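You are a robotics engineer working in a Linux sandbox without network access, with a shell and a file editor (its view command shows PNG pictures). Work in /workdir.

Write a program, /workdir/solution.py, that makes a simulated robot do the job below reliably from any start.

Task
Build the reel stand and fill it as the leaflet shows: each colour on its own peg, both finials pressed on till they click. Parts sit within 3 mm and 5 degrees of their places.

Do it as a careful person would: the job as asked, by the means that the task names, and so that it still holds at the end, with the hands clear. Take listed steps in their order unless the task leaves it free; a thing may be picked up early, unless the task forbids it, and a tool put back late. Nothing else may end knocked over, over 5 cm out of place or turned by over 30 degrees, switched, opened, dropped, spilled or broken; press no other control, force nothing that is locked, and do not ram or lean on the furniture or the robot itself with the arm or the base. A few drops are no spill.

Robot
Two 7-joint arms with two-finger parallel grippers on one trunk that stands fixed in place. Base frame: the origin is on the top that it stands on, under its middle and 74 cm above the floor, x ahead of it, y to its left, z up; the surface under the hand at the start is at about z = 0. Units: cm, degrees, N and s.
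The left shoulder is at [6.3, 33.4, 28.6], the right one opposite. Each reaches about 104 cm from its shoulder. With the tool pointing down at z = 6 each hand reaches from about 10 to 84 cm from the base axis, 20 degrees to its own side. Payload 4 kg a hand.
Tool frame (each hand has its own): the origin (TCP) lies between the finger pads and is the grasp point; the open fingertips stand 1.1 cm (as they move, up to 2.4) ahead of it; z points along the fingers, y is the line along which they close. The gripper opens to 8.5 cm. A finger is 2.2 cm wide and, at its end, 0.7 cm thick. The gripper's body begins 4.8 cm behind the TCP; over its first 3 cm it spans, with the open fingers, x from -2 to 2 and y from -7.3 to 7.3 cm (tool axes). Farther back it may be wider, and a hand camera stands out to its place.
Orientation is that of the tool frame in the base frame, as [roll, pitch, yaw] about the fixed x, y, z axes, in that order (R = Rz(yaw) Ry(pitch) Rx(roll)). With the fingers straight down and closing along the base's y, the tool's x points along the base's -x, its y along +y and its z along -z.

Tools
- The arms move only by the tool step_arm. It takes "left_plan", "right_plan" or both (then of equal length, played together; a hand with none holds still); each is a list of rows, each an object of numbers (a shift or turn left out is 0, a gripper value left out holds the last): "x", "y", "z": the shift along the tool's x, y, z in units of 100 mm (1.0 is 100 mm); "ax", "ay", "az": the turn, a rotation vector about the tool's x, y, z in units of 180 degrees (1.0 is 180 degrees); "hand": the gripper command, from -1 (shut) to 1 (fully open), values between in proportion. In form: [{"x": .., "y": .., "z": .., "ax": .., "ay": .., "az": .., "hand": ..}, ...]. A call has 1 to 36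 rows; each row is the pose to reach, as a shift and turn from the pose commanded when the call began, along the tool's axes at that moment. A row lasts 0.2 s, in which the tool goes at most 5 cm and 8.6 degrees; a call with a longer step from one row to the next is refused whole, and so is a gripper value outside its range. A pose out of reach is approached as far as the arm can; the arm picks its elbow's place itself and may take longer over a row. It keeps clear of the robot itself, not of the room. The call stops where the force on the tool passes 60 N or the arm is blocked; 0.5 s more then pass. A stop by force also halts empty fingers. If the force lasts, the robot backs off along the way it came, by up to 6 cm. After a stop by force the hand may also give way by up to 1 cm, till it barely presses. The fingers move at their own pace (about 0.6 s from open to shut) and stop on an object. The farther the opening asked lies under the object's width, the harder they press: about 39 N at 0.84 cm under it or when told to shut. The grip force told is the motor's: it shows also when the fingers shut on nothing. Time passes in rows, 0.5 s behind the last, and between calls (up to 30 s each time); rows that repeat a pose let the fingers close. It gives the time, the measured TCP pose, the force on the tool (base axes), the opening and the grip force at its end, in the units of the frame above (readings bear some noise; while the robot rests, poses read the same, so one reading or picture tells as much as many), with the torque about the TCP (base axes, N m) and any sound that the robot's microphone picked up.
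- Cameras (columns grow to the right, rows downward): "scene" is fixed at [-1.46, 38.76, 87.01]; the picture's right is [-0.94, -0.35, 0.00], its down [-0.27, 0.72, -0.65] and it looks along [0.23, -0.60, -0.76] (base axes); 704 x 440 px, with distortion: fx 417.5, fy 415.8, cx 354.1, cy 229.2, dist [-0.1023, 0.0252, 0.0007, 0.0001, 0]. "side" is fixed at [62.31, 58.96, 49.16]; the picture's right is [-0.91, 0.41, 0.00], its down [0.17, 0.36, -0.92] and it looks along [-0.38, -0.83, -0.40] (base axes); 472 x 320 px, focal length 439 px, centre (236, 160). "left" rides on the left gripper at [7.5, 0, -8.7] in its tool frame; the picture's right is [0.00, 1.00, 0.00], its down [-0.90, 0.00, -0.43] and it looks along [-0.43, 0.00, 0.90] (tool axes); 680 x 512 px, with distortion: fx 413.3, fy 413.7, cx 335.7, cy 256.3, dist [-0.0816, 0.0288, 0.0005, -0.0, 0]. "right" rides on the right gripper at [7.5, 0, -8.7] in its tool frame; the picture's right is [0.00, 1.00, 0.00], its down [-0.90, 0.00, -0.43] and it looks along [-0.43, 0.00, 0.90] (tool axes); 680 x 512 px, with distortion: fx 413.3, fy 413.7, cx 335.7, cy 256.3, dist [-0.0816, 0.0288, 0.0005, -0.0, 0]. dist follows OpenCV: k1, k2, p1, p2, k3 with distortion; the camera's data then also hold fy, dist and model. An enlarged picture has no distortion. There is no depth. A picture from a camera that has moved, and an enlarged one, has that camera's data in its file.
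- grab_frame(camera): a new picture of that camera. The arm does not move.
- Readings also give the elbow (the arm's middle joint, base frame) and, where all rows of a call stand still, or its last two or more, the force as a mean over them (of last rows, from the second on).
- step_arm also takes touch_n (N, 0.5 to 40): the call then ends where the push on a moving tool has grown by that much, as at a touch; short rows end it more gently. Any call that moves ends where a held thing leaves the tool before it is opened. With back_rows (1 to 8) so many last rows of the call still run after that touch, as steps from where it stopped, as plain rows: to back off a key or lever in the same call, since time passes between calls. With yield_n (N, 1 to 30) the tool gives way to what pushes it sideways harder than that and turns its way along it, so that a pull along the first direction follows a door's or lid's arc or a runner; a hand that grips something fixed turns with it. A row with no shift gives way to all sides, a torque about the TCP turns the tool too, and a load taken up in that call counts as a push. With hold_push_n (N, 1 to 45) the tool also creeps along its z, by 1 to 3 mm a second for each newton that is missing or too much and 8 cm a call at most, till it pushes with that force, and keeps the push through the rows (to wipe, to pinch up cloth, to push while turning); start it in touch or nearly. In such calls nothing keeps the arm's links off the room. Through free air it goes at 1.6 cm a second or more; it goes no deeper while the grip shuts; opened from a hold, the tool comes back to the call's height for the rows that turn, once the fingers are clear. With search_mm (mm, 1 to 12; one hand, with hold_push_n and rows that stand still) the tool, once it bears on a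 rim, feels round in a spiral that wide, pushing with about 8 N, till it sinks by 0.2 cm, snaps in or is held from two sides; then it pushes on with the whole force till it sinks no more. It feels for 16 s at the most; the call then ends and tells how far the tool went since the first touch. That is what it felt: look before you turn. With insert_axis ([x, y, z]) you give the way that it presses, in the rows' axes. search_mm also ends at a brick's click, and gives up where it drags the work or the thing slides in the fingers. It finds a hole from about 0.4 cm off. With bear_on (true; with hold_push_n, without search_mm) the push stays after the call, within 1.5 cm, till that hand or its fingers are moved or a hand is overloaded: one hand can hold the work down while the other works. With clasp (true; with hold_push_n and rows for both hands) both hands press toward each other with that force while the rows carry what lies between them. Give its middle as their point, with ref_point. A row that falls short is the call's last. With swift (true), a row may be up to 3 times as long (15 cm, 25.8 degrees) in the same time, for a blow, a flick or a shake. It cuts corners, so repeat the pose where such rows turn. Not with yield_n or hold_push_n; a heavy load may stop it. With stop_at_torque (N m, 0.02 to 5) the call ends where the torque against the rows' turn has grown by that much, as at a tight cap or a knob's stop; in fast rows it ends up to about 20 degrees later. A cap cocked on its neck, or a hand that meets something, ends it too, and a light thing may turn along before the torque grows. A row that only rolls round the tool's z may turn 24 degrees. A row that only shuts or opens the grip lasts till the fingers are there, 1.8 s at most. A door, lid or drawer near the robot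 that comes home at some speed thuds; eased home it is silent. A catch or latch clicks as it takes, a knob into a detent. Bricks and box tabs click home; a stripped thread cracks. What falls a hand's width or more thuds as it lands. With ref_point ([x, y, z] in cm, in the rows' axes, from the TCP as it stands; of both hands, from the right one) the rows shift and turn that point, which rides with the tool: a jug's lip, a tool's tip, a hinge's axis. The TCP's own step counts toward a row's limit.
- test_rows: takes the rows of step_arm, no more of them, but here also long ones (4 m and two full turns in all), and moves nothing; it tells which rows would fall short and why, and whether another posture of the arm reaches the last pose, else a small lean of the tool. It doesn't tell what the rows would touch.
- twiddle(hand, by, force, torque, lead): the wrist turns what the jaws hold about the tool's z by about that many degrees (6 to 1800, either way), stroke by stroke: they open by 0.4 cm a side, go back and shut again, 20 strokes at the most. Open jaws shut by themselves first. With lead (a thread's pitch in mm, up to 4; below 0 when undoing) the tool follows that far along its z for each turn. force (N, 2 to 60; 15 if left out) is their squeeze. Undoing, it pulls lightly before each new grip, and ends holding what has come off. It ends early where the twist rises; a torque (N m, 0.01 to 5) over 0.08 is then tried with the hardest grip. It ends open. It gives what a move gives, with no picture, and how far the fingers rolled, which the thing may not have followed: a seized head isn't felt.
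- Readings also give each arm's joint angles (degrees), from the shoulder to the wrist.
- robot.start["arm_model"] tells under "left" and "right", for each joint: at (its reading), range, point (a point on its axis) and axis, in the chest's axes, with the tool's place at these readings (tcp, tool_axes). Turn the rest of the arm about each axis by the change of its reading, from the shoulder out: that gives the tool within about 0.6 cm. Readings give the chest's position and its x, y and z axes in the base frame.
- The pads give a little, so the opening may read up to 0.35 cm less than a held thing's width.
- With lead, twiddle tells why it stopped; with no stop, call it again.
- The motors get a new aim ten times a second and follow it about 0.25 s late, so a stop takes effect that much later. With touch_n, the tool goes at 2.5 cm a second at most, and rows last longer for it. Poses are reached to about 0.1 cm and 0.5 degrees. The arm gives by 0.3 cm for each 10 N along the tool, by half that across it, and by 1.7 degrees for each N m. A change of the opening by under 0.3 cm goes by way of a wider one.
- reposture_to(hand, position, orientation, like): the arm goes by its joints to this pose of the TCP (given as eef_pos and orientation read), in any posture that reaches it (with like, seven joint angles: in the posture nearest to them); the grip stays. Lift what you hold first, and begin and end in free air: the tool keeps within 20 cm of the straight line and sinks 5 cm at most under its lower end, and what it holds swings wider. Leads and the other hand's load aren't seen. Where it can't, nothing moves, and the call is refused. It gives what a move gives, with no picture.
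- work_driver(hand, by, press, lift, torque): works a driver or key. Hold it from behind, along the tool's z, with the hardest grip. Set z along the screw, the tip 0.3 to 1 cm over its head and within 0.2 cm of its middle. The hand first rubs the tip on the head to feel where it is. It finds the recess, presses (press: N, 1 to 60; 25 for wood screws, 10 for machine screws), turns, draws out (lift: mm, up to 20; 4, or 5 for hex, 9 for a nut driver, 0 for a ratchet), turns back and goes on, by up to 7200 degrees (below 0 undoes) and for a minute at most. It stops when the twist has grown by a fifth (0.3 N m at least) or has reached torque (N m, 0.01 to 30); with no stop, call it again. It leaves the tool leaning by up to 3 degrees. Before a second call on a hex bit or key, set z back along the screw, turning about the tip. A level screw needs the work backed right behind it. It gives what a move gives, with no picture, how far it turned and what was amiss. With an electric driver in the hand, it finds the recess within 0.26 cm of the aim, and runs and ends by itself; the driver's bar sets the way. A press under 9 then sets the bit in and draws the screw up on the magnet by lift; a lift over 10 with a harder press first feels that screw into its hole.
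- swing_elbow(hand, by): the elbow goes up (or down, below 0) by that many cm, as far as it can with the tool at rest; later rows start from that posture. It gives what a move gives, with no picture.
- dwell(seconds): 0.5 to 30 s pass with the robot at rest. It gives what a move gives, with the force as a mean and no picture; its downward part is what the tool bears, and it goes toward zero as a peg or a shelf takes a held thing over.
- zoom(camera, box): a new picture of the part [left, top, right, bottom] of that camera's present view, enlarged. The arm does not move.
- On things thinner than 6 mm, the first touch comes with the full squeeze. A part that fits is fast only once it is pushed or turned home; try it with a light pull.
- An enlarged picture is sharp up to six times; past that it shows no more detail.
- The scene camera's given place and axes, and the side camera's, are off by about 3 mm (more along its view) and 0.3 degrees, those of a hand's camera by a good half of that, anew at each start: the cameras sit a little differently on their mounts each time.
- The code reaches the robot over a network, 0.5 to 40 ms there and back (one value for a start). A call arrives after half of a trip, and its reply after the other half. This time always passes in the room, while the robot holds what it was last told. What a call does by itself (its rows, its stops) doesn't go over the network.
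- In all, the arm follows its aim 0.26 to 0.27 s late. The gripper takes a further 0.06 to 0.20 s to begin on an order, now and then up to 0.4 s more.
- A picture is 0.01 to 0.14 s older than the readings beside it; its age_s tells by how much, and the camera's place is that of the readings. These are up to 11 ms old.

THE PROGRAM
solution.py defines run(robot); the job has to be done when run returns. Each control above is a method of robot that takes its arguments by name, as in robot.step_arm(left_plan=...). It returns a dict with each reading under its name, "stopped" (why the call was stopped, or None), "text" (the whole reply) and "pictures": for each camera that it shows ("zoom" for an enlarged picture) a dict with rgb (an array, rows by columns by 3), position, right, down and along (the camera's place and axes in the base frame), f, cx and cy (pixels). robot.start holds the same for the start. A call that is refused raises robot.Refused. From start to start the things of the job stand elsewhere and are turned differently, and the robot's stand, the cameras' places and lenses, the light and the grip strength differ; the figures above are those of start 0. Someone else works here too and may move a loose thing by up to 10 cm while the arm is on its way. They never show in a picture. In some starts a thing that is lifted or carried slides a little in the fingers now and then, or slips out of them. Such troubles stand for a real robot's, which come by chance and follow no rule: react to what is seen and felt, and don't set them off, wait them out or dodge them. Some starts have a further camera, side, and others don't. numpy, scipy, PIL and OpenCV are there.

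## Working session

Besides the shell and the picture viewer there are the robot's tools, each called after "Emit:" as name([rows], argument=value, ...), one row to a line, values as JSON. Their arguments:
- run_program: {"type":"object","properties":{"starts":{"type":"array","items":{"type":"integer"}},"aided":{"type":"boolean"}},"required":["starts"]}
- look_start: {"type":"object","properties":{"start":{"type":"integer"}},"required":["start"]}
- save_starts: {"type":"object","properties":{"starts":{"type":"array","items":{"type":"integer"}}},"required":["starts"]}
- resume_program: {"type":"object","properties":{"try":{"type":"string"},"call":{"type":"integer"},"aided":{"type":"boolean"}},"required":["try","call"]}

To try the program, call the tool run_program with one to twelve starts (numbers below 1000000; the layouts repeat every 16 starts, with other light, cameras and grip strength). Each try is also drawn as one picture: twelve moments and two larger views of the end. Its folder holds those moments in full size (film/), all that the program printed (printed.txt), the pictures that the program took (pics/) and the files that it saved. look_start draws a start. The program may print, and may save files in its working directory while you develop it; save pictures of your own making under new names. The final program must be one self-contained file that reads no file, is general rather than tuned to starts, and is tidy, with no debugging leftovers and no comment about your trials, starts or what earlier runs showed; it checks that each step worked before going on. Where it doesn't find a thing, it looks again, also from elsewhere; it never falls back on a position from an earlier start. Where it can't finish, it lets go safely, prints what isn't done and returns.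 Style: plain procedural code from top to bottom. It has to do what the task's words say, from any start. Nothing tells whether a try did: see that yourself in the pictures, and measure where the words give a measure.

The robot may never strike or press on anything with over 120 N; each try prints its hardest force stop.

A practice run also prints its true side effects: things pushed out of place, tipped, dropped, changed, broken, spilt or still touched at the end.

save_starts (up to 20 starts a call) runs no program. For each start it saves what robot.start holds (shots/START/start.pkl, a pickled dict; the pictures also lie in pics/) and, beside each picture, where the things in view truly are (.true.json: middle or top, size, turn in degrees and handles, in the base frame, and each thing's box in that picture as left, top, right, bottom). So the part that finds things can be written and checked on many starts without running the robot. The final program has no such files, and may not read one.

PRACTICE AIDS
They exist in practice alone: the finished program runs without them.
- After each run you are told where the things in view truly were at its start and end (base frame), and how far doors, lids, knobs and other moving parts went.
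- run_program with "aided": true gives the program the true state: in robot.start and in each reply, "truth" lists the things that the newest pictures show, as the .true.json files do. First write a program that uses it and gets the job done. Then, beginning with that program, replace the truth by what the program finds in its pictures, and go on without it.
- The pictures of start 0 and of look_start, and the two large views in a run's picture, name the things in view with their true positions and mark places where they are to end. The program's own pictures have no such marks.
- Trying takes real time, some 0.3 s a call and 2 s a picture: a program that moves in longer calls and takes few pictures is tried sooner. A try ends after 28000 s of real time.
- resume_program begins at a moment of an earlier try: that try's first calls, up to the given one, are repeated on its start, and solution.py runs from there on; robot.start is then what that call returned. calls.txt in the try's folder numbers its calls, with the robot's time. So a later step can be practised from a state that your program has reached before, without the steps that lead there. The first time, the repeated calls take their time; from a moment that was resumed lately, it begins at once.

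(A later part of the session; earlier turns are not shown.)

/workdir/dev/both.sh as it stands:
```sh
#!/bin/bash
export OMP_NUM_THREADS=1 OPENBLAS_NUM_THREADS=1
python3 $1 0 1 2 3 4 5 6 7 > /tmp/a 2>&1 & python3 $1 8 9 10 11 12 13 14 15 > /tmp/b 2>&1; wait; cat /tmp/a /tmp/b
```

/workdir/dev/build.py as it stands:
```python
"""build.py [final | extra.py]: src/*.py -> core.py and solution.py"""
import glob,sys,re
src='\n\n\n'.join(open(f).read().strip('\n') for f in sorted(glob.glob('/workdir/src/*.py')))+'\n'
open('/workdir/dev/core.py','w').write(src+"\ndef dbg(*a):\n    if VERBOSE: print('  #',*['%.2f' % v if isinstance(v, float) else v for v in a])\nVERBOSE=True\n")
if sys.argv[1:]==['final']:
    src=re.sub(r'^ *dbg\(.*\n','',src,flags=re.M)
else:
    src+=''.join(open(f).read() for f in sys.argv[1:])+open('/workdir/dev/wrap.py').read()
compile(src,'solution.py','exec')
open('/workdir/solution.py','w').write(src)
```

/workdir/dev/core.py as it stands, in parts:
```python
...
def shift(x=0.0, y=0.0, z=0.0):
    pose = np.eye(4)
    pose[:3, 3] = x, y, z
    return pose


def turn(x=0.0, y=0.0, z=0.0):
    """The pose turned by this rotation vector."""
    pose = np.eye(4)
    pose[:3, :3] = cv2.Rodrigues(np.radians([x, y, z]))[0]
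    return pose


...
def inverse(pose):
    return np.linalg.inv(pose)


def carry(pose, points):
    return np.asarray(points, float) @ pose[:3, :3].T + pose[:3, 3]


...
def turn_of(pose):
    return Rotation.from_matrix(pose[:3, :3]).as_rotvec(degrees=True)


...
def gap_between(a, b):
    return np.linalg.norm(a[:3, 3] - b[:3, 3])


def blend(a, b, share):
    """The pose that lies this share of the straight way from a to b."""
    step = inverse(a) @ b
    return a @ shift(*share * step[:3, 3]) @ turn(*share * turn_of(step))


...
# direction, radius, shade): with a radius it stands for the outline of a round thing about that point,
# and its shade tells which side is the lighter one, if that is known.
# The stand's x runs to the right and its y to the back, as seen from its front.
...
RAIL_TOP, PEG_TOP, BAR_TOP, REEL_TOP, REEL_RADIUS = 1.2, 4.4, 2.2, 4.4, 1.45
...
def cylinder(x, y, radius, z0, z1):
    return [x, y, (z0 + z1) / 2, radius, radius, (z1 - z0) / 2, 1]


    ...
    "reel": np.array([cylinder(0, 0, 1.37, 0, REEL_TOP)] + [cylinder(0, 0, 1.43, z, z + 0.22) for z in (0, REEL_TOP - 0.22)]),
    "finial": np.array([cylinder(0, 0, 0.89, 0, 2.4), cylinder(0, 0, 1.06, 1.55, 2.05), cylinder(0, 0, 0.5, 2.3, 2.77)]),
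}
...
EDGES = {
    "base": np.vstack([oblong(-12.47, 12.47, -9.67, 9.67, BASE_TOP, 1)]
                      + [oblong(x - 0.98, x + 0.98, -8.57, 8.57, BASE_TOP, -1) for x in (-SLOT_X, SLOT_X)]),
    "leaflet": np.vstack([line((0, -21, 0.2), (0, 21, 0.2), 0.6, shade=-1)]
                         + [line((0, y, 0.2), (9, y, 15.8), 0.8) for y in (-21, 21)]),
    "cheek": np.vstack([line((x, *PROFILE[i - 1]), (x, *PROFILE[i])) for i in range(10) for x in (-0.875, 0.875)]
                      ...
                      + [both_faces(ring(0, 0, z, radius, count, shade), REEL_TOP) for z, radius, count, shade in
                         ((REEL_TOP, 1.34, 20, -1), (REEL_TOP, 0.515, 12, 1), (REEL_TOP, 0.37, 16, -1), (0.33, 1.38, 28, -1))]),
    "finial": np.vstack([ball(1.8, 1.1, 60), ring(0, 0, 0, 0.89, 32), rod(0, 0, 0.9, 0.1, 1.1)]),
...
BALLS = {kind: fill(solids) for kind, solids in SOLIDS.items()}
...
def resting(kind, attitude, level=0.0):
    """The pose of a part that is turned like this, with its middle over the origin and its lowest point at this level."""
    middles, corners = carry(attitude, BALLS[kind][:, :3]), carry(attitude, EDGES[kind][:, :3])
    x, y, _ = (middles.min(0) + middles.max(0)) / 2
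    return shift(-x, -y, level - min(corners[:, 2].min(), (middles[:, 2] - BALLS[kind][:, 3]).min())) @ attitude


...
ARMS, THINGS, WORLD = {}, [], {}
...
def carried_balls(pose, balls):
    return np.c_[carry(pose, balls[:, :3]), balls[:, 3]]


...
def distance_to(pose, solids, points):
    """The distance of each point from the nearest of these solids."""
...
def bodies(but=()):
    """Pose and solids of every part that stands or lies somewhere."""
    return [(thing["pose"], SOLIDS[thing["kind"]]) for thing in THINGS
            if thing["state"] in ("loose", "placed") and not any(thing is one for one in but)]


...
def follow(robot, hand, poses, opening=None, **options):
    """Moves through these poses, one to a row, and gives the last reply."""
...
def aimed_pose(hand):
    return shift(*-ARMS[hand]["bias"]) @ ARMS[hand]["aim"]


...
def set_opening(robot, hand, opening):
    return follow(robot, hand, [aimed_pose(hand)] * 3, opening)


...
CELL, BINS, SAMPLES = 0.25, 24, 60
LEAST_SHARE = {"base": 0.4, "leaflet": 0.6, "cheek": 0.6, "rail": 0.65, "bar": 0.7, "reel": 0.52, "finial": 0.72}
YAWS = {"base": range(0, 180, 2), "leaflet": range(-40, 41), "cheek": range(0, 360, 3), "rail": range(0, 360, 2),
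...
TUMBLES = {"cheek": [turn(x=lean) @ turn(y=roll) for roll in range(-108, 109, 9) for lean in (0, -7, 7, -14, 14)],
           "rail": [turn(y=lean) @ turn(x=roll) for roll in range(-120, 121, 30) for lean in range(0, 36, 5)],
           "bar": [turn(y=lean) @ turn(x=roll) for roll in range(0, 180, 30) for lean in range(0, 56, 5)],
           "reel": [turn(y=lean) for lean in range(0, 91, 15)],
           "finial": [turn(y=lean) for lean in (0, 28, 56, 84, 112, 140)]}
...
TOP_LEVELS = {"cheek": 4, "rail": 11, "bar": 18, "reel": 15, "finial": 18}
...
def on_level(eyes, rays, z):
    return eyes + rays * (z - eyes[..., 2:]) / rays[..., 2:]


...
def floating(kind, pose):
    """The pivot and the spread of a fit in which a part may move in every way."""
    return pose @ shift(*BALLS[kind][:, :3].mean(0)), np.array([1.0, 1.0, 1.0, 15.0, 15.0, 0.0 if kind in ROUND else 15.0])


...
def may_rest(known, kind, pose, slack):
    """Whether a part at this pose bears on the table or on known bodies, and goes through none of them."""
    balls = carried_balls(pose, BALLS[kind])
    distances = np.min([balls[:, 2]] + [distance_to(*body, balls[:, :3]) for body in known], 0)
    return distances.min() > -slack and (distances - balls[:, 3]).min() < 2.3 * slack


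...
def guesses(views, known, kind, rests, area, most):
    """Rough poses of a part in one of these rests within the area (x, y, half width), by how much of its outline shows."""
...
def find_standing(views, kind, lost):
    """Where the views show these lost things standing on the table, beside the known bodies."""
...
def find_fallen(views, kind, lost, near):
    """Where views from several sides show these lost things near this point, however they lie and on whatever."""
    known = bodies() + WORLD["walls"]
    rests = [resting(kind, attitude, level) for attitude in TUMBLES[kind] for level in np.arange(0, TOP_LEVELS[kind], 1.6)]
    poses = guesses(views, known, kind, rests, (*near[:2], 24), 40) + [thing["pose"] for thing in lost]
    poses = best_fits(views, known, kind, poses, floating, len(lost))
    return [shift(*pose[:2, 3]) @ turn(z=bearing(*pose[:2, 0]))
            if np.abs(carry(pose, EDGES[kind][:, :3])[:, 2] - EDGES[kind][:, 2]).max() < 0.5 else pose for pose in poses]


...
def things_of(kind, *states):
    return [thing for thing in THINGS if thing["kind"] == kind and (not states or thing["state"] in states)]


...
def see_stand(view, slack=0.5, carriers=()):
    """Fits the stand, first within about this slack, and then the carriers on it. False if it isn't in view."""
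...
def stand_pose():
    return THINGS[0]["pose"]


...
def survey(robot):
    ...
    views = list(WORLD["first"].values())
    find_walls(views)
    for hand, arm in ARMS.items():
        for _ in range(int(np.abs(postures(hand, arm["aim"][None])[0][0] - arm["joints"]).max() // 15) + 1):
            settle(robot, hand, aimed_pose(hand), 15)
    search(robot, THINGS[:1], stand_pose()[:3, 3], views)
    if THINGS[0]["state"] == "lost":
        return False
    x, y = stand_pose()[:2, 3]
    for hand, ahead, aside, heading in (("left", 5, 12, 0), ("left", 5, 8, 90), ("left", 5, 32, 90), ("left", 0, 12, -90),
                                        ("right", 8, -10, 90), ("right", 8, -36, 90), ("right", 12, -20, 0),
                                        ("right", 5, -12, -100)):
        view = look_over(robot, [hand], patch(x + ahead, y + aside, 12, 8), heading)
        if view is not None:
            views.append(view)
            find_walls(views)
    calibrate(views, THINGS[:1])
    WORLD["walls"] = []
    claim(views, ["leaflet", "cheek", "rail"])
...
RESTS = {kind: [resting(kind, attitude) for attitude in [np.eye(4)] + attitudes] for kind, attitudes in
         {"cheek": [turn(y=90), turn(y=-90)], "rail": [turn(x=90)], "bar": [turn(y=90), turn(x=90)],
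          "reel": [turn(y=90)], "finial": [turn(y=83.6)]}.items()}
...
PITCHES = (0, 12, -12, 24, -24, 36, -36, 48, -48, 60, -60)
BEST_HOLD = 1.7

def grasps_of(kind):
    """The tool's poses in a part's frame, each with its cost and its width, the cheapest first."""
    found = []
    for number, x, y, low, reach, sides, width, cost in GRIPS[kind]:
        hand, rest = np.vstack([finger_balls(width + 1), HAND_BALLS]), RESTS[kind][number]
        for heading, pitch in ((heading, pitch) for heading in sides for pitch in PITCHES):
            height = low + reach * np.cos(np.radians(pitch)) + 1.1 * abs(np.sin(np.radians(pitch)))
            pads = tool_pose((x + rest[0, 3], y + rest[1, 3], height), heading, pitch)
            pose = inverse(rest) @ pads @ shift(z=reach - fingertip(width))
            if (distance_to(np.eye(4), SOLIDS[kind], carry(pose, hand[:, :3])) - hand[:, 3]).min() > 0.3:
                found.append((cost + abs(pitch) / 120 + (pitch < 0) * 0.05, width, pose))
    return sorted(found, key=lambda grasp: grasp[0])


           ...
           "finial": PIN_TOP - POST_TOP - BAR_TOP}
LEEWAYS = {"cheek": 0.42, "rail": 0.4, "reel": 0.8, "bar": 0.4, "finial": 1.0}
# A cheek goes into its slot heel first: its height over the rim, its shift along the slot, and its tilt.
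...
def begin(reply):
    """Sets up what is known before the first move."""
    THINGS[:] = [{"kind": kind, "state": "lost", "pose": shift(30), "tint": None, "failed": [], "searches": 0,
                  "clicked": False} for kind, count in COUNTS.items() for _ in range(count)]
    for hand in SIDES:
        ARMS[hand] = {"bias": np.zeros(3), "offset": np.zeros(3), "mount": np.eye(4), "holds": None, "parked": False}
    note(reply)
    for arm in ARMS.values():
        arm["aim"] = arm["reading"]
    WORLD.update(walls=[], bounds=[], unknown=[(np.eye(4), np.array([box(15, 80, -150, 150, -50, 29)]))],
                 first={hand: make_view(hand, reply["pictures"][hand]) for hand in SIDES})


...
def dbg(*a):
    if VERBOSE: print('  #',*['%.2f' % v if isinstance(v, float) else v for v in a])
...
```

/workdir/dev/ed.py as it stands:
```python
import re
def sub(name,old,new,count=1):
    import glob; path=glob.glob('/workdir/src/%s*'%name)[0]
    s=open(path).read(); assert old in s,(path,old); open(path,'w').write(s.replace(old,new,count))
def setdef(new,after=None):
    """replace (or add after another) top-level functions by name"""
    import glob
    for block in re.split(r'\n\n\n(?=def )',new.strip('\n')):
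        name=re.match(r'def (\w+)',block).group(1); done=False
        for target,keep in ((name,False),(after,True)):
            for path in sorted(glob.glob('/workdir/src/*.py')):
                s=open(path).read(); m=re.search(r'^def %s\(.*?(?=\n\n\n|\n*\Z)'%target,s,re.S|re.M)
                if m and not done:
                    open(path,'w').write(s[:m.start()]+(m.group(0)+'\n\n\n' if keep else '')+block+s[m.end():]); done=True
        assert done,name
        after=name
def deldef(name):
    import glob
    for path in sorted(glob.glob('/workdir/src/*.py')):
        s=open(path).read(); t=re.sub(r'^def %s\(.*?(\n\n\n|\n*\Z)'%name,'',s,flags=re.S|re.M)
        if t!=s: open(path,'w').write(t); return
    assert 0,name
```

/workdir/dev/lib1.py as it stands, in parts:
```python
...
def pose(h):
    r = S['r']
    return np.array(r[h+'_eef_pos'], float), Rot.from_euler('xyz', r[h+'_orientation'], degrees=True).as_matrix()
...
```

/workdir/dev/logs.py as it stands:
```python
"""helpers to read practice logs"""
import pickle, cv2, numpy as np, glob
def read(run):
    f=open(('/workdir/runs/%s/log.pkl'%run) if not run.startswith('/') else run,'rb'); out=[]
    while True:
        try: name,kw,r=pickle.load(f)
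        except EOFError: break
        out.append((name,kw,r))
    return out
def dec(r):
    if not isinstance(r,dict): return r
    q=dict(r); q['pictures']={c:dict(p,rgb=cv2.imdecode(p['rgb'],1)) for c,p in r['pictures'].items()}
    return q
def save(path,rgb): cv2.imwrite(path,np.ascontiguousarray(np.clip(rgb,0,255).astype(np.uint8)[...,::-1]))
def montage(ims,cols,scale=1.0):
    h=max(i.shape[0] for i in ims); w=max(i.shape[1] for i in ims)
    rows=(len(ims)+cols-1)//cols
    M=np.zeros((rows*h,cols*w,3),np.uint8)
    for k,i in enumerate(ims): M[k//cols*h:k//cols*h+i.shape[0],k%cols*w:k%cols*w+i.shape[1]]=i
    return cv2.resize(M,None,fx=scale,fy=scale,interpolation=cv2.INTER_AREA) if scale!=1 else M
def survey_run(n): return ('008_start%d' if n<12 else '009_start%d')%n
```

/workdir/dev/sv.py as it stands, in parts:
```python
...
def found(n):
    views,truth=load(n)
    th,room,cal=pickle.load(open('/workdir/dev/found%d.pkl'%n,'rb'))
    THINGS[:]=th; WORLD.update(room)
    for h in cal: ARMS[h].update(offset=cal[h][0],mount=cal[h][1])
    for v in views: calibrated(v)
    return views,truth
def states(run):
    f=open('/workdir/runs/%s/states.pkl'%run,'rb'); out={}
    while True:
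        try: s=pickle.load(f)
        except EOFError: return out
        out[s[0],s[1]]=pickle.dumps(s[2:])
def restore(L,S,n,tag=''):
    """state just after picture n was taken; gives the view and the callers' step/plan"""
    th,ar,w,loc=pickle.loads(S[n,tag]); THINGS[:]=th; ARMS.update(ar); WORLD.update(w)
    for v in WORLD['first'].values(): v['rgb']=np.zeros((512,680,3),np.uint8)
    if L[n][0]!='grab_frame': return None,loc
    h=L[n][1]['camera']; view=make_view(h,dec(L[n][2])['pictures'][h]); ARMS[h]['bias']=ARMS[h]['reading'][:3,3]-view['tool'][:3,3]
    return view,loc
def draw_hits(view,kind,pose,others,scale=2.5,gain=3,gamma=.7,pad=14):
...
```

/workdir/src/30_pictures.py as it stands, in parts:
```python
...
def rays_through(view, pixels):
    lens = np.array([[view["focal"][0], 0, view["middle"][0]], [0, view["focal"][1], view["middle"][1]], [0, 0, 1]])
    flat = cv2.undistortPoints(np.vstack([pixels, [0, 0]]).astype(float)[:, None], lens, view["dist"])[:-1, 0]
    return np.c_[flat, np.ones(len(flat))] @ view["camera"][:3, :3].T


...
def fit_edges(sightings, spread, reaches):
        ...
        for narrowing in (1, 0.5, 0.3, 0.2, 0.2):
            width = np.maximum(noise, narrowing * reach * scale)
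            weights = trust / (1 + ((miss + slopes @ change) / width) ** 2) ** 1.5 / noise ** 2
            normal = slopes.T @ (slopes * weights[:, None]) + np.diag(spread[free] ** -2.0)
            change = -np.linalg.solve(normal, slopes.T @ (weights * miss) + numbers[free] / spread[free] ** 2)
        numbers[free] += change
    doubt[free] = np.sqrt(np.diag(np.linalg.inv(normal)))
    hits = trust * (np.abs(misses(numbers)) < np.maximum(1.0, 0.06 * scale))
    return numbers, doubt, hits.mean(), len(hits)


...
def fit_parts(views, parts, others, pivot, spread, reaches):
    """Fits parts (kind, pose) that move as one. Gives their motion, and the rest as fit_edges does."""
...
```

View /workdir/view/p.png

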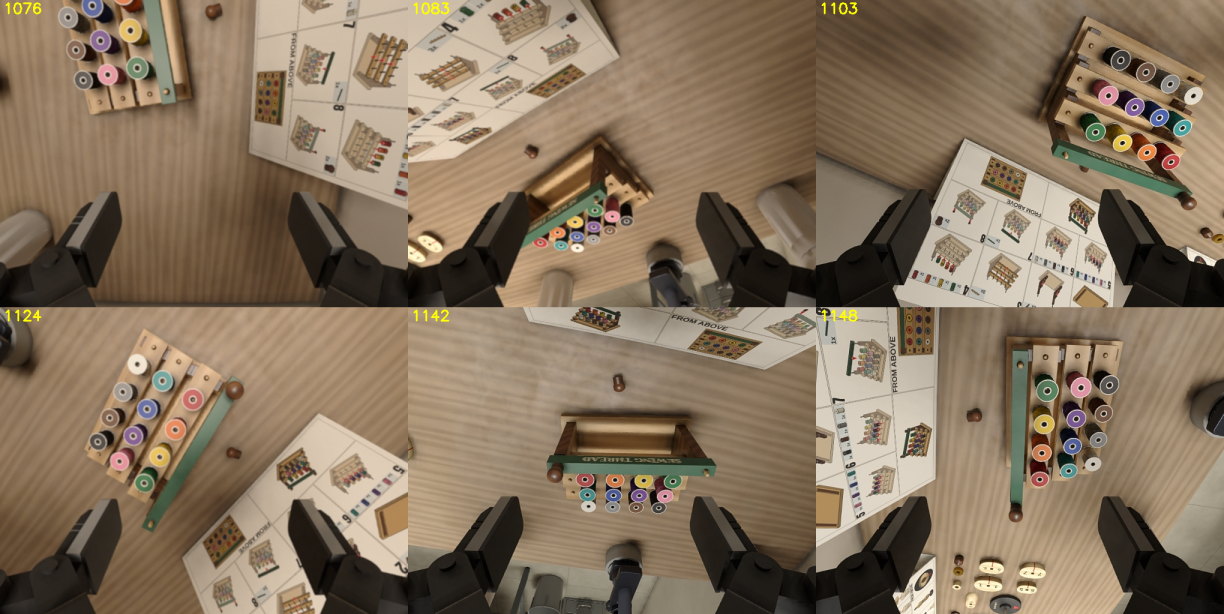

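```bash
cd /workdir/dev && cat > t39.py <<'E'
from sv import *
run='014_start2'; L,S=read(run),states(run)
for calls in ((1076,1083,1103),(1124,1142,1148)):
    V=[restore(L,S,n)[0] for n in calls]
    lost=things_of('finial','lost'); known=bodies()+WORLD['walls']
    print('left_end',WORLD['left_end'], stand_pose()[:2,3])
    v=V[0] if calls[0]==1076 else V[2]; px=np.array([[213,12]] if calls[0]==1076 else [[975-816,414-307]])/.6
    p=on_level(v['camera'][:3,3],rays_through(v,px),1.0)[0]; print(p)
    kind='finial'; t=time.time()
    rests = [resting(kind, attitude, level) for attitude in TUMBLES[kind] for level in np.arange(0, TOP_LEVELS[kind], 1.6)]
    G=guesses(V,known,kind,rests,(*p[:2],24),40); print(len(G),time.time()-t)
    for i,g in enumerate(G):
        if np.linalg.norm(g[:3,3]-p)<4 or i<3:
            m,d,s,c=fit_parts(V,[(kind,g)],known,*floating(kind,g),(0.6,0.3,0.15)); print(i,g[:3,3],g[:3,2],'>',(m@g)[:3,3],(m@g)[:3,2],d,round(s,2),c,may_rest(known,kind,m@g,.35))
    best=max([(fit_parts(V,[(kind,g)],known,*floating(kind,g),(0.6,0.3,0.15)),g) for g in [shift(*p[:2])@turn(z=a)@RESTS[kind][1] for a in range(0,360,30)]],key=lambda f:f[0][2])
    P=best[0][0]@best[1]; print('best',P[:3,3],P[:3,2],best[0][1:])
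    ims=(ims if calls[0]!=1076 else [])+[draw_hits(v,kind,P,[],7,1,pad=8) for v in V]
save('/workdir/view/p.png',montage(ims,3))
E
python3 t39.py
```

```text
left_end 38.29930356852642 [31.06  6.48]
[46.31 10.31  1.  ]
40 11.249998092651367
0 [32.56 -0.94 14.4 ] [0. 0. 1.] > [32.45 -0.44 14.29] [ 0.08 -0.27  0.96] [0.01 0.01 0.02 0.68 0.7  0.  ] 0.54 227 False
1 [59.97 -1.36 13.7 ] [-0.86  0.5   0.1 ] > [59.89 -1.65 14.14] [-0.78  0.61 -0.15] [0.03 0.01 0.01 0.76 1.07 0.  ] 0.48 188 False
2 [57.36 -9.51 14.56] [ 0.9   0.24 -0.37] > [57.29 -9.41 14.83] [ 0.92  0.21 -0.34] [0.02 0.01 0.02 0.57 0.7  0.  ] 0.53 232 False
best [47.59 11.    0.78] [-0.92 -0.36  0.12] (array([0.04, 0.02, 0.02, 1.1 , 2.01, 0.  ]), np.float32(0.7813338), 134)
left_end 38.29930356852642 [31.04  6.44]
[46.33 10.06  1.  ]
40 11.804346323013306
0 [35.08  5.81 16.  ] [0. 0. 1.] > [35.28  6.04 16.11] [-0.09 -0.15  0.99] [0.01 0.01 0.02 0.81 0.82 0.  ] 0.61 226 False
1 [47.62 10.91  0.9 ] [-0.96 -0.26  0.1 ] > [47.59 11.01  0.73] [-0.92 -0.37  0.13] [0.03 0.01 0.01 0.61 1.19 0.  ] 0.93 185 True
2 [29.58  8.81 12.8 ] [0. 0. 1.] > [29.26  8.94 12.96] [ 0.28 -0.03  0.96] [0.01 0.01 0.02 0.7  0.74 0.  ] 0.57 230 False
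20 [47.41 11.19  1.76] [-0.8  -0.46 -0.37] > [47.62 11.02  1.06] [-0.93 -0.37 -0.06] [0.03 0.01 0.01 0.7  1.18 0.  ] 0.83 199 True
best [47.59 11.01  0.73] [-0.92 -0.37  0.13] (array([0.03, 0.01, 0.01, 0.62, 1.24, 0.  ]), np.float32(0.9351351), 185)
```

View /workdir/view/p.png

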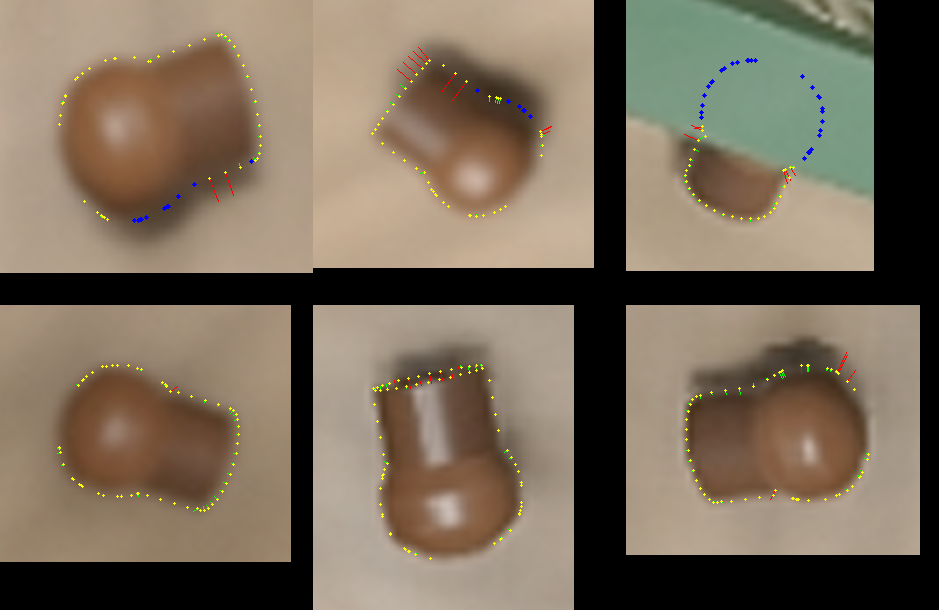

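```bash
cd /workdir/dev && python3 - <<'E'
from ed import *
sub('15','cylinder(0, 0, 0.89, 0, 2.4), cylinder(0, 0, 1.06, 1.55, 2.05), cylinder(0, 0, 0.5, 2.3, 2.77)','cylinder(0, 0, 0.89, 0, 2.38), cylinder(0, 0, 1.06, 1.55, 2.05), cylinder(0, 0, 0.5, 2.3, 2.64)')
E
python3 build.py; cat t5.py; cat > t40.py <<'E'
from sv import *
import sys
LOG=[]; core.dbg=lambda *a: LOG.append(a)
for n in map(int,sys.argv[1:]):
    views,truth=found(n); out=[]
    le=max(carry(pose, solids[:, :3])[:, 1].max() for pose, solids in bodies())
    for kind in ('finial','reel'):
        ours=things_of(kind)
        for t in ours: t['state']='lost'
        LOG.clear(); find_standing(views,kind,[dict(ours[0],pose=shift(0,0,50))]*(len(ours)+3))
        for t in ours: t['state']='loose'
        mine=[a for a in LOG if min(np.linalg.norm(a[2]-t['pose'][:3,3]) for t in ours)<1]
        out.append('%s ours %d min %.2f %s; others %s'%(kind,len(mine),min(a[4] for a in mine),[int(a[2][1]-stand_pose()[1,3]) for a in mine] if kind=='finial' else '',['(%.0f,+%.0f) %.2f'%(a[2][0],a[2][1]-le,a[4]) for a in LOG if not any(a is m for m in mine)]))
    print(n,'base y %.0f left_end +%.0f'%(stand_pose()[1,3],le-stand_pose()[1,3]),*out)
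E
./both.sh t40.py
```

```text
from sv import *
import sys, resource
for n in map(int,sys.argv[1:]):
    views,truth=load(n); t=time.time(); log=[]; core.dbg=lambda *a: log.append(a)
    tr=read(survey_run(n))[0][2]['truth']
    claim(views,['base']); find_walls(views); calibrate(views,THINGS[:1]); WORLD['walls']=[]
    claim(views, ["leaflet", "cheek", "rail"])
    calibrate(views, [thing for thing in THINGS if thing["state"] == "loose" and thing["kind"]!="leaflet"])
    claim(views); claim(views); find_walls(views)
    err=max(min(np.linalg.norm(th['pose'][:2,3]-t_['centre'][:2]) for th in THINGS if t_['name'].endswith(th['kind'])) for t_ in tr)
    R=things_of('reel','loose'); C=np.array([[((r['tint']-np.array(c))**2).sum() for c in TINTS.values()] for r in R]); i,j=linear_sum_assignment(C)
    best=C[i,j].sum(); second=9
    for a,b in zip(i,j):
        D=C.copy(); D[a,b]=99; p,q=linear_sum_assignment(D); second=min(second,D[p,q].sum()-best)
    named={list(TINTS)[b]:R[a] for a,b in zip(i,j)}
    bad=[t_['name'] for t_ in tr if t_['name'].endswith('reel') and (t_['name'].split()[0] not in named or np.linalg.norm(named[t_['name'].split()[0]]['pose'][:2,3]-t_['centre'][:2])>1)]
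    print(n,'e%.2f'%err,bad,[th['kind'] for th in THINGS if th['state']=='lost'],' '.join('%.2f'%min([a[4] for a in log if a[0]=='found' and a[1]==k]+[1]) for k in COUNTS),
      'L',(THINGS[1]['pose'][:2,3]).round(0),round(THINGS[1]['pose'][1,3]-THINGS[0]['pose'][1,3]),round(bearing(*THINGS[1]['pose'][:2,0])),'W',*['%.0f/%d'%a[2:] for a in log if a[0]=='wall'],'tint %.2f %.2f'%(np.sqrt(C[i,j].max()),second),'%.0fs'%(time.time()-t),resource.getrusage(0).ru_maxrss//1000,flush=True)
    pickle.dump((THINGS,{k:WORLD[k] for k in('walls','bounds')},{h:(a['offset'],a['mount']) for h,a in ARMS.items()}),open('/workdir/dev/found%d.pkl'%n,'wb'))
0 base y -26 left_end +41 finial ours 2 min 0.86 [-32, -39]; others [] reel ours 12 min 0.67 ; others []
1 base y -28 left_end +40 finial ours 2 min 0.86 [-30, -46]; others [] reel ours 12 min 0.67 ; others []
2 base y 6 left_end +32 finial ours 2 min 0.74 [2, -52]; others ['(58,+22) 0.60'] reel ours 12 min 0.57 ; others []
3 base y -3 left_end +40 finial ours 2 min 0.83 [-39, -38]; others [] reel ours 12 min 0.65 ; others []
4 base y -34 left_end +37 finial ours 2 min 0.82 [-34, -41]; others [] reel ours 12 min 0.57 ; others []
5 base y 4 left_end +34 finial ours 2 min 0.83 [-25, -32]; others [] reel ours 12 min 0.59 ; others []
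6 base y -31 left_end +37 finial ours 2 min 0.84 [-25, -43]; others [] reel ours 12 min 0.63 ; others []
7 base y -34 left_end +35 finial ours 2 min 0.83 [-15, -25]; others [] reel ours 12 min 0.60 ; others []
8 base y 8 left_end +30 finial ours 2 min 0.83 [-40, -39]; others ['(57,+22) 0.58'] reel ours 12 min 0.72 ; others []
9 base y 1 left_end +38 finial ours 2 min 0.81 [-22, -31]; others [] reel ours 12 min 0.63 ; others []
10 base y 17 left_end +40 finial ours 2 min 0.88 [-17, -23]; others [] reel ours 12 min 0.67 ; others []
11 base y -1 left_end +33 finial ours 2 min 0.85 [-34, -37]; others [] reel ours 12 min 0.59 ; others []
12 base y 11 left_end +36 finial ours 2 min 0.83 [-30, -43]; others [] reel ours 12 min 0.61 ; others []
13 base y 6 left_end +38 finial ours 2 min 0.84 [-22, -9]; others [] reel ours 12 min 0.59 ; others []
14 base y 7 left_end +40 finial ours 2 min 0.76 [-29, -27]; others [] reel ours 12 min 0.60 ; others []
15 base y 15 left_end +38 finial ours 2 min 0.85 [-28, -26]; others [] reel ours 12 min 0.67 ; others []
```

```bash
cd /workdir/dev && cat > t41.py <<'E'
from sv import *
import re
core.VERBOSE=False
ims=[]
for run in ('014_start1','014_start2','014_start7'):
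    L,S=read(run),states(run); calls=[]
    for l in open('../runs/%s/trace.txt'%run):
        m=re.match(r'(\d+) ',l)
        if m: n=int(m.group(1))
        if 'seated white' in l: calls.append(n)
    calls+=sorted(n for n,t in S if not t)[-3:]
    for n in calls:
        v,loc=restore(L,S,n); th=[s for s in loc['steps'] if s['name']=='white reel'][0]['thing']; see_stand(v)
        out=[]
        for sh in (0,1):
            EDGES['reel'][:80,7]=sh
            m,d,s,c=fit_parts([v],[('reel',th['pose'])],bodies([th]),th['pose'],(.1,.1,0,0,0,0),(.3,.2,.1)); out+=[round(float(s),2),c]
        print(run,n,out)
        if c>20: ims.append(draw_hits(v,'reel',m@th['pose'],bodies([th]),gap_between(v['camera'],th['pose'])/8,1,pad=5))
save('/workdir/view/p.png',montage(ims,6))
E
python3 t41.py
```

```text
014_start1 683 [0.64, 151, 0.6, 151]
014_start1 947 [0.78, 154, 0.79, 154]
014_start1 954 [0.79, 148, 0.73, 148]
014_start1 976 [0.67, 126, 0.74, 126]
014_start2 712 [0.57, 129, 0.54, 129]
014_start2 1124 [0.6, 139, 0.55, 139]
014_start2 1142 [0.73, 114, 0.72, 114]
014_start2 1148 [0.79, 153, 0.8, 153]
014_start7 608 [0.6, 129, 0.59, 129]
014_start7 817 [0.6, 151, 0.68, 151]
014_start7 825 [0.59, 143, 0.53, 143]
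014_start7 845 [0.65, 153, 0.68, 153]
```

View /workdir/view/p.png

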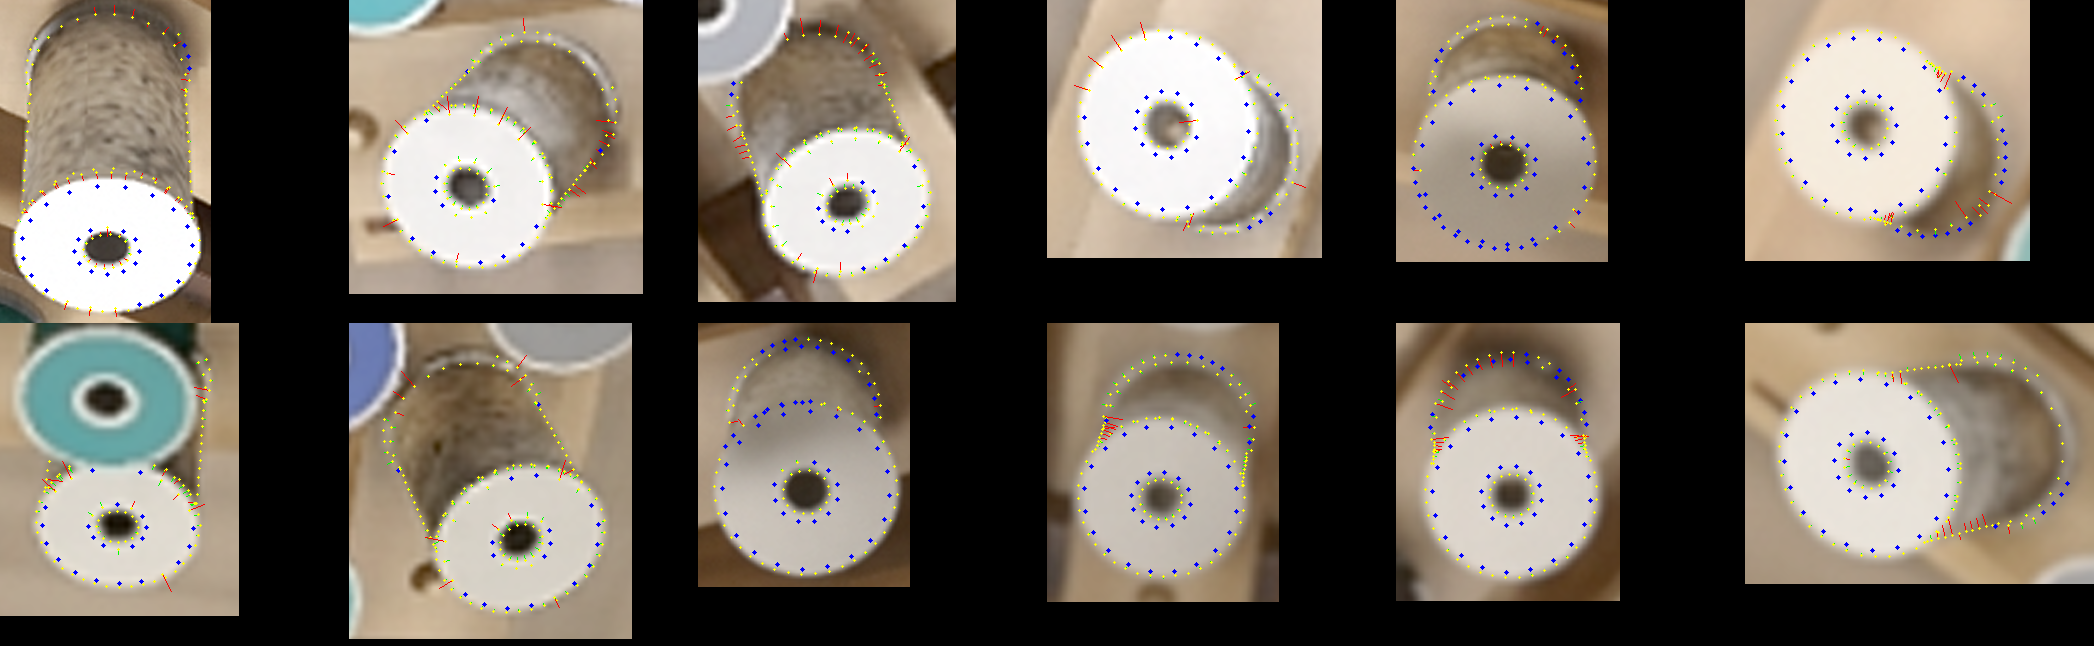

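```bash
cd /workdir/dev && python3 - <<'E'
from ed import *
sub('15','''# and its shade tells which side is the lighter one, if that is known.''','''# and its shade tells which side is the lighter one, if that is known; with half a shade both may be alike.''')
sub('15','(REEL_TOP, 1.34, 20, -1), (REEL_TOP, 0.515, 12, 1)','(REEL_TOP, 1.34, 20, -0.5), (REEL_TOP, 0.515, 12, 0.5)')
sub('30','''    return numbers, doubt, hits.mean(), len(hits)''','''    needed = np.concatenate([np.abs(edges[:, 7]) != 0.5 for _, edges, _ in sightings])
    return numbers, doubt, hits.sum() / max(np.maximum(needed, hits).sum(), 1), len(hits)''')
sub('40','"reel": 0.52','"reel": 0.58')
sub('40','''    """Whether a part at this pose bears on the table or on known bodies, and goes through none of them."""
    balls = carried_balls(pose, BALLS[kind])
    distances = np.min([balls[:, 2]] + [distance_to(*body, balls[:, :3]) for body in known], 0)
    return distances.min() > -slack and (distances - balls[:, 3]).min() < 2.3 * slack''','''    """Whether a part at this pose bears on this kit's end of the table or on known bodies, and goes through none."""
    balls = carried_balls(pose, BALLS[kind])
    distances = np.min([balls[:, 2]] + [distance_to(*body, balls[:, :3]) for body in known], 0)
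    return pose[1, 3] < WORLD["left_end"] + 13 and distances.min() > -slack and (distances - balls[:, 3]).min() < 2.3 * slack''')
sub('40','''    known = bodies() + WORLD["walls"]
    rests = [resting(kind, attitude, level) for attitude in TUMBLES[kind] for level in np.arange(0, TOP_LEVELS[kind], 1.6)]
    poses = guesses(views, known, kind, rests, (*near[:2], 24), 40) + [thing["pose"] for thing in lost]
''','''    known, poses = bodies() + WORLD["walls"], [thing["pose"] for thing in lost]
    for levels in ([0], np.arange(1.6, TOP_LEVELS[kind], 1.6)):
        rests = [resting(kind, attitude, level) for attitude in TUMBLES[kind] for level in levels]
        poses += guesses(views, known, kind, rests, (*near[:2], 24), 30)
''')
sub('50','''    x, y = stand_pose()[:2, 3]
''','''    x, y = stand_pose()[:2, 3]
    WORLD["left_end"] = y + 38
''')
sub('80','WORLD.update(walls=[], bounds=[], unknown','WORLD.update(walls=[], bounds=[], left_end=150, unknown')
sub('70','"bar": 0.4, "finial": 1.0}','"bar": 0.7, "finial": 1.0}')
sub('60','''                found.append((cost + abs(pitch) / 120 + (pitch < 0) * 0.05, width, pose))''','''                found.append((cost + abs(pitch - BEST_PITCH.get(kind, 0)) / 120 + (pitch < 0) * 0.05, width, pose))''')
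sub('60','''BEST_HOLD = 1.7''','''BEST_PITCH = {"bar": -24}  # From there the camera sees both ends of it.
BEST_HOLD = 1.7''')
E
python3 build.py; ./both.sh t5.py
```

```text
0 e0.10 [] [] 0.55 0.83 0.81 0.83 0.90 0.78 0.86 L [ 54. -25.] 1 3 W 74/102 84/82 74/82 84/82 tint 0.17 0.21 33s 326
1 e0.11 [] [] 0.45 0.79 0.83 0.86 0.94 0.80 0.86 L [ 53. -34.] -6 5 W 64/94 84/82 74/67 84/81 tint 0.22 0.18 34s 360
2 e0.16 [] [] 0.55 0.80 0.74 0.90 0.89 0.71 0.74 L [54.  6.] 0 0 W 64/99 54/81 74/68 54/84 tint 0.29 0.15 30s 360
3 e0.17 [] [] 0.69 0.75 0.81 0.81 0.92 0.80 0.83 L [51.  9.] 11 -8 W 74/96 64/81 74/74 64/82 tint 0.25 0.18 31s 360
4 e0.18 [] [] 0.82 0.79 0.80 0.81 0.89 0.70 0.82 L [ 53. -36.] -2 3 W 74/105 94/80 74/83 94/81 tint 0.21 0.21 29s 360
5 e0.24 [] [] 0.64 0.74 0.78 0.87 0.86 0.73 0.83 L [52.  6.] 2 5 W 74/99 54/85 74/67 54/81 tint 0.15 0.16 30s 360
6 e0.11 [] [] 0.72 0.83 0.74 0.87 0.88 0.78 0.84 L [ 54. -31.] 0 1 W 74/99 88/83 74/68 88/81 tint 0.25 0.16 29s 360
7 e0.13 [] [] 0.69 0.77 0.74 0.84 0.90 0.75 0.83 L [ 53. -33.] 1 -1 W 74/99 94/82 74/71 94/80 tint 0.13 0.13 31s 360
8 e0.15 [] [] 0.71 0.84 0.80 0.89 0.90 0.79 0.83 L [50. 13.] 5 -4 W 74/105 52/78 74/78 54/80 tint 0.26 0.22 32s 356
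9 e0.17 [] [] 0.57 0.78 0.75 0.86 0.91 0.78 0.81 L [54.  6.] 5 0 W 74/89 54/60 74/65 54/61 tint 0.13 0.17 34s 356
10 e0.26 [] [] 0.76 0.83 0.83 0.83 0.94 0.77 0.88 L [54. 17.] 0 0 W 64/99 44/76 74/75 44/77 tint 0.23 0.16 31s 356
11 e0.15 [] [] 0.45 0.81 0.74 0.89 0.89 0.72 0.85 L [48. -0.] 0 1 W 68/117 58/79 68/83 58/81 tint 0.25 0.18 31s 361
12 e0.18 [] [] 0.60 0.82 0.75 0.89 0.89 0.71 0.83 L [43. 20.] 9 1 W 68/108 48/79 68/90 48/80 tint 0.31 0.14 31s 361
13 e0.27 [] [] 0.62 0.82 0.78 0.89 0.92 0.74 0.84 L [54. 11.] 5 1 W 74/105 54/67 74/75 54/66 tint 0.23 0.14 32s 361
14 e0.34 [] [] 0.73 0.81 0.77 0.84 0.93 0.70 0.76 L [54.  6.] -1 0 W 62/89 52/69 74/70 54/71 tint 0.30 0.16 32s 361
15 e0.17 [] [] 0.63 0.80 0.80 0.88 0.92 0.79 0.85 L [54. 16.] 1 0 W 64/96 44/74 74/65 44/75 tint 0.38 0.20 32s 361
```

```bash
cd /workdir/dev && cat > x_inject.py <<'E'


# ---- practice only: lets parts fall on purpose to test the recovery
_take, _settle = take, settle
_INJ = {'count': -1, 'rng': None, 'done': 0}
CHANCE = {'cheek': .45, 'rail': .35, 'reel': .17, 'bar': .6, 'finial': .45}
def take(robot, thing, plan):
    if _INJ['rng'] is None: _INJ['rng'] = np.random.default_rng(int(robot.start['pictures']['left']['rgb'].sum()))
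    _INJ['count'] = -1
    ok = _take(robot, thing, plan)
    if ok and not thing.get('dropped') and _INJ['rng'].random() < CHANCE[thing['kind']]: _INJ['count'] = int(_INJ['rng'].integers(0, 5))
    return ok
def settle(robot, hand, goal, swing=60):
    import sys
    thing = ARMS[hand]['holds']
    if thing is not None and _INJ['count'] >= 0 and sys._getframe(1).f_code.co_name == '<genexpr>':
        _INJ['count'] -= 1
        if _INJ['count'] < 0:
            thing['dropped'] = True
            a = aimed_pose(hand); n = max(4, int(gap_between(a, goal) / 1.5), int(np.linalg.norm(turn_of(inverse(a) @ goal)) / 6) + 1)
            dbg('DROP', thing['kind'], (a @ thing['in_hand'])[:3, 3])
            follow(robot, hand, [blend(a, goal, (i + 1) / n) for i in range(n)], min(ARMS[hand]['opening'] + 1.2, 8.5))
            set_opening(robot, hand, 0)
    return _settle(robot, hand, goal, swing)
E
python3 build.py x_inject.py
```

```text
(no output)
```

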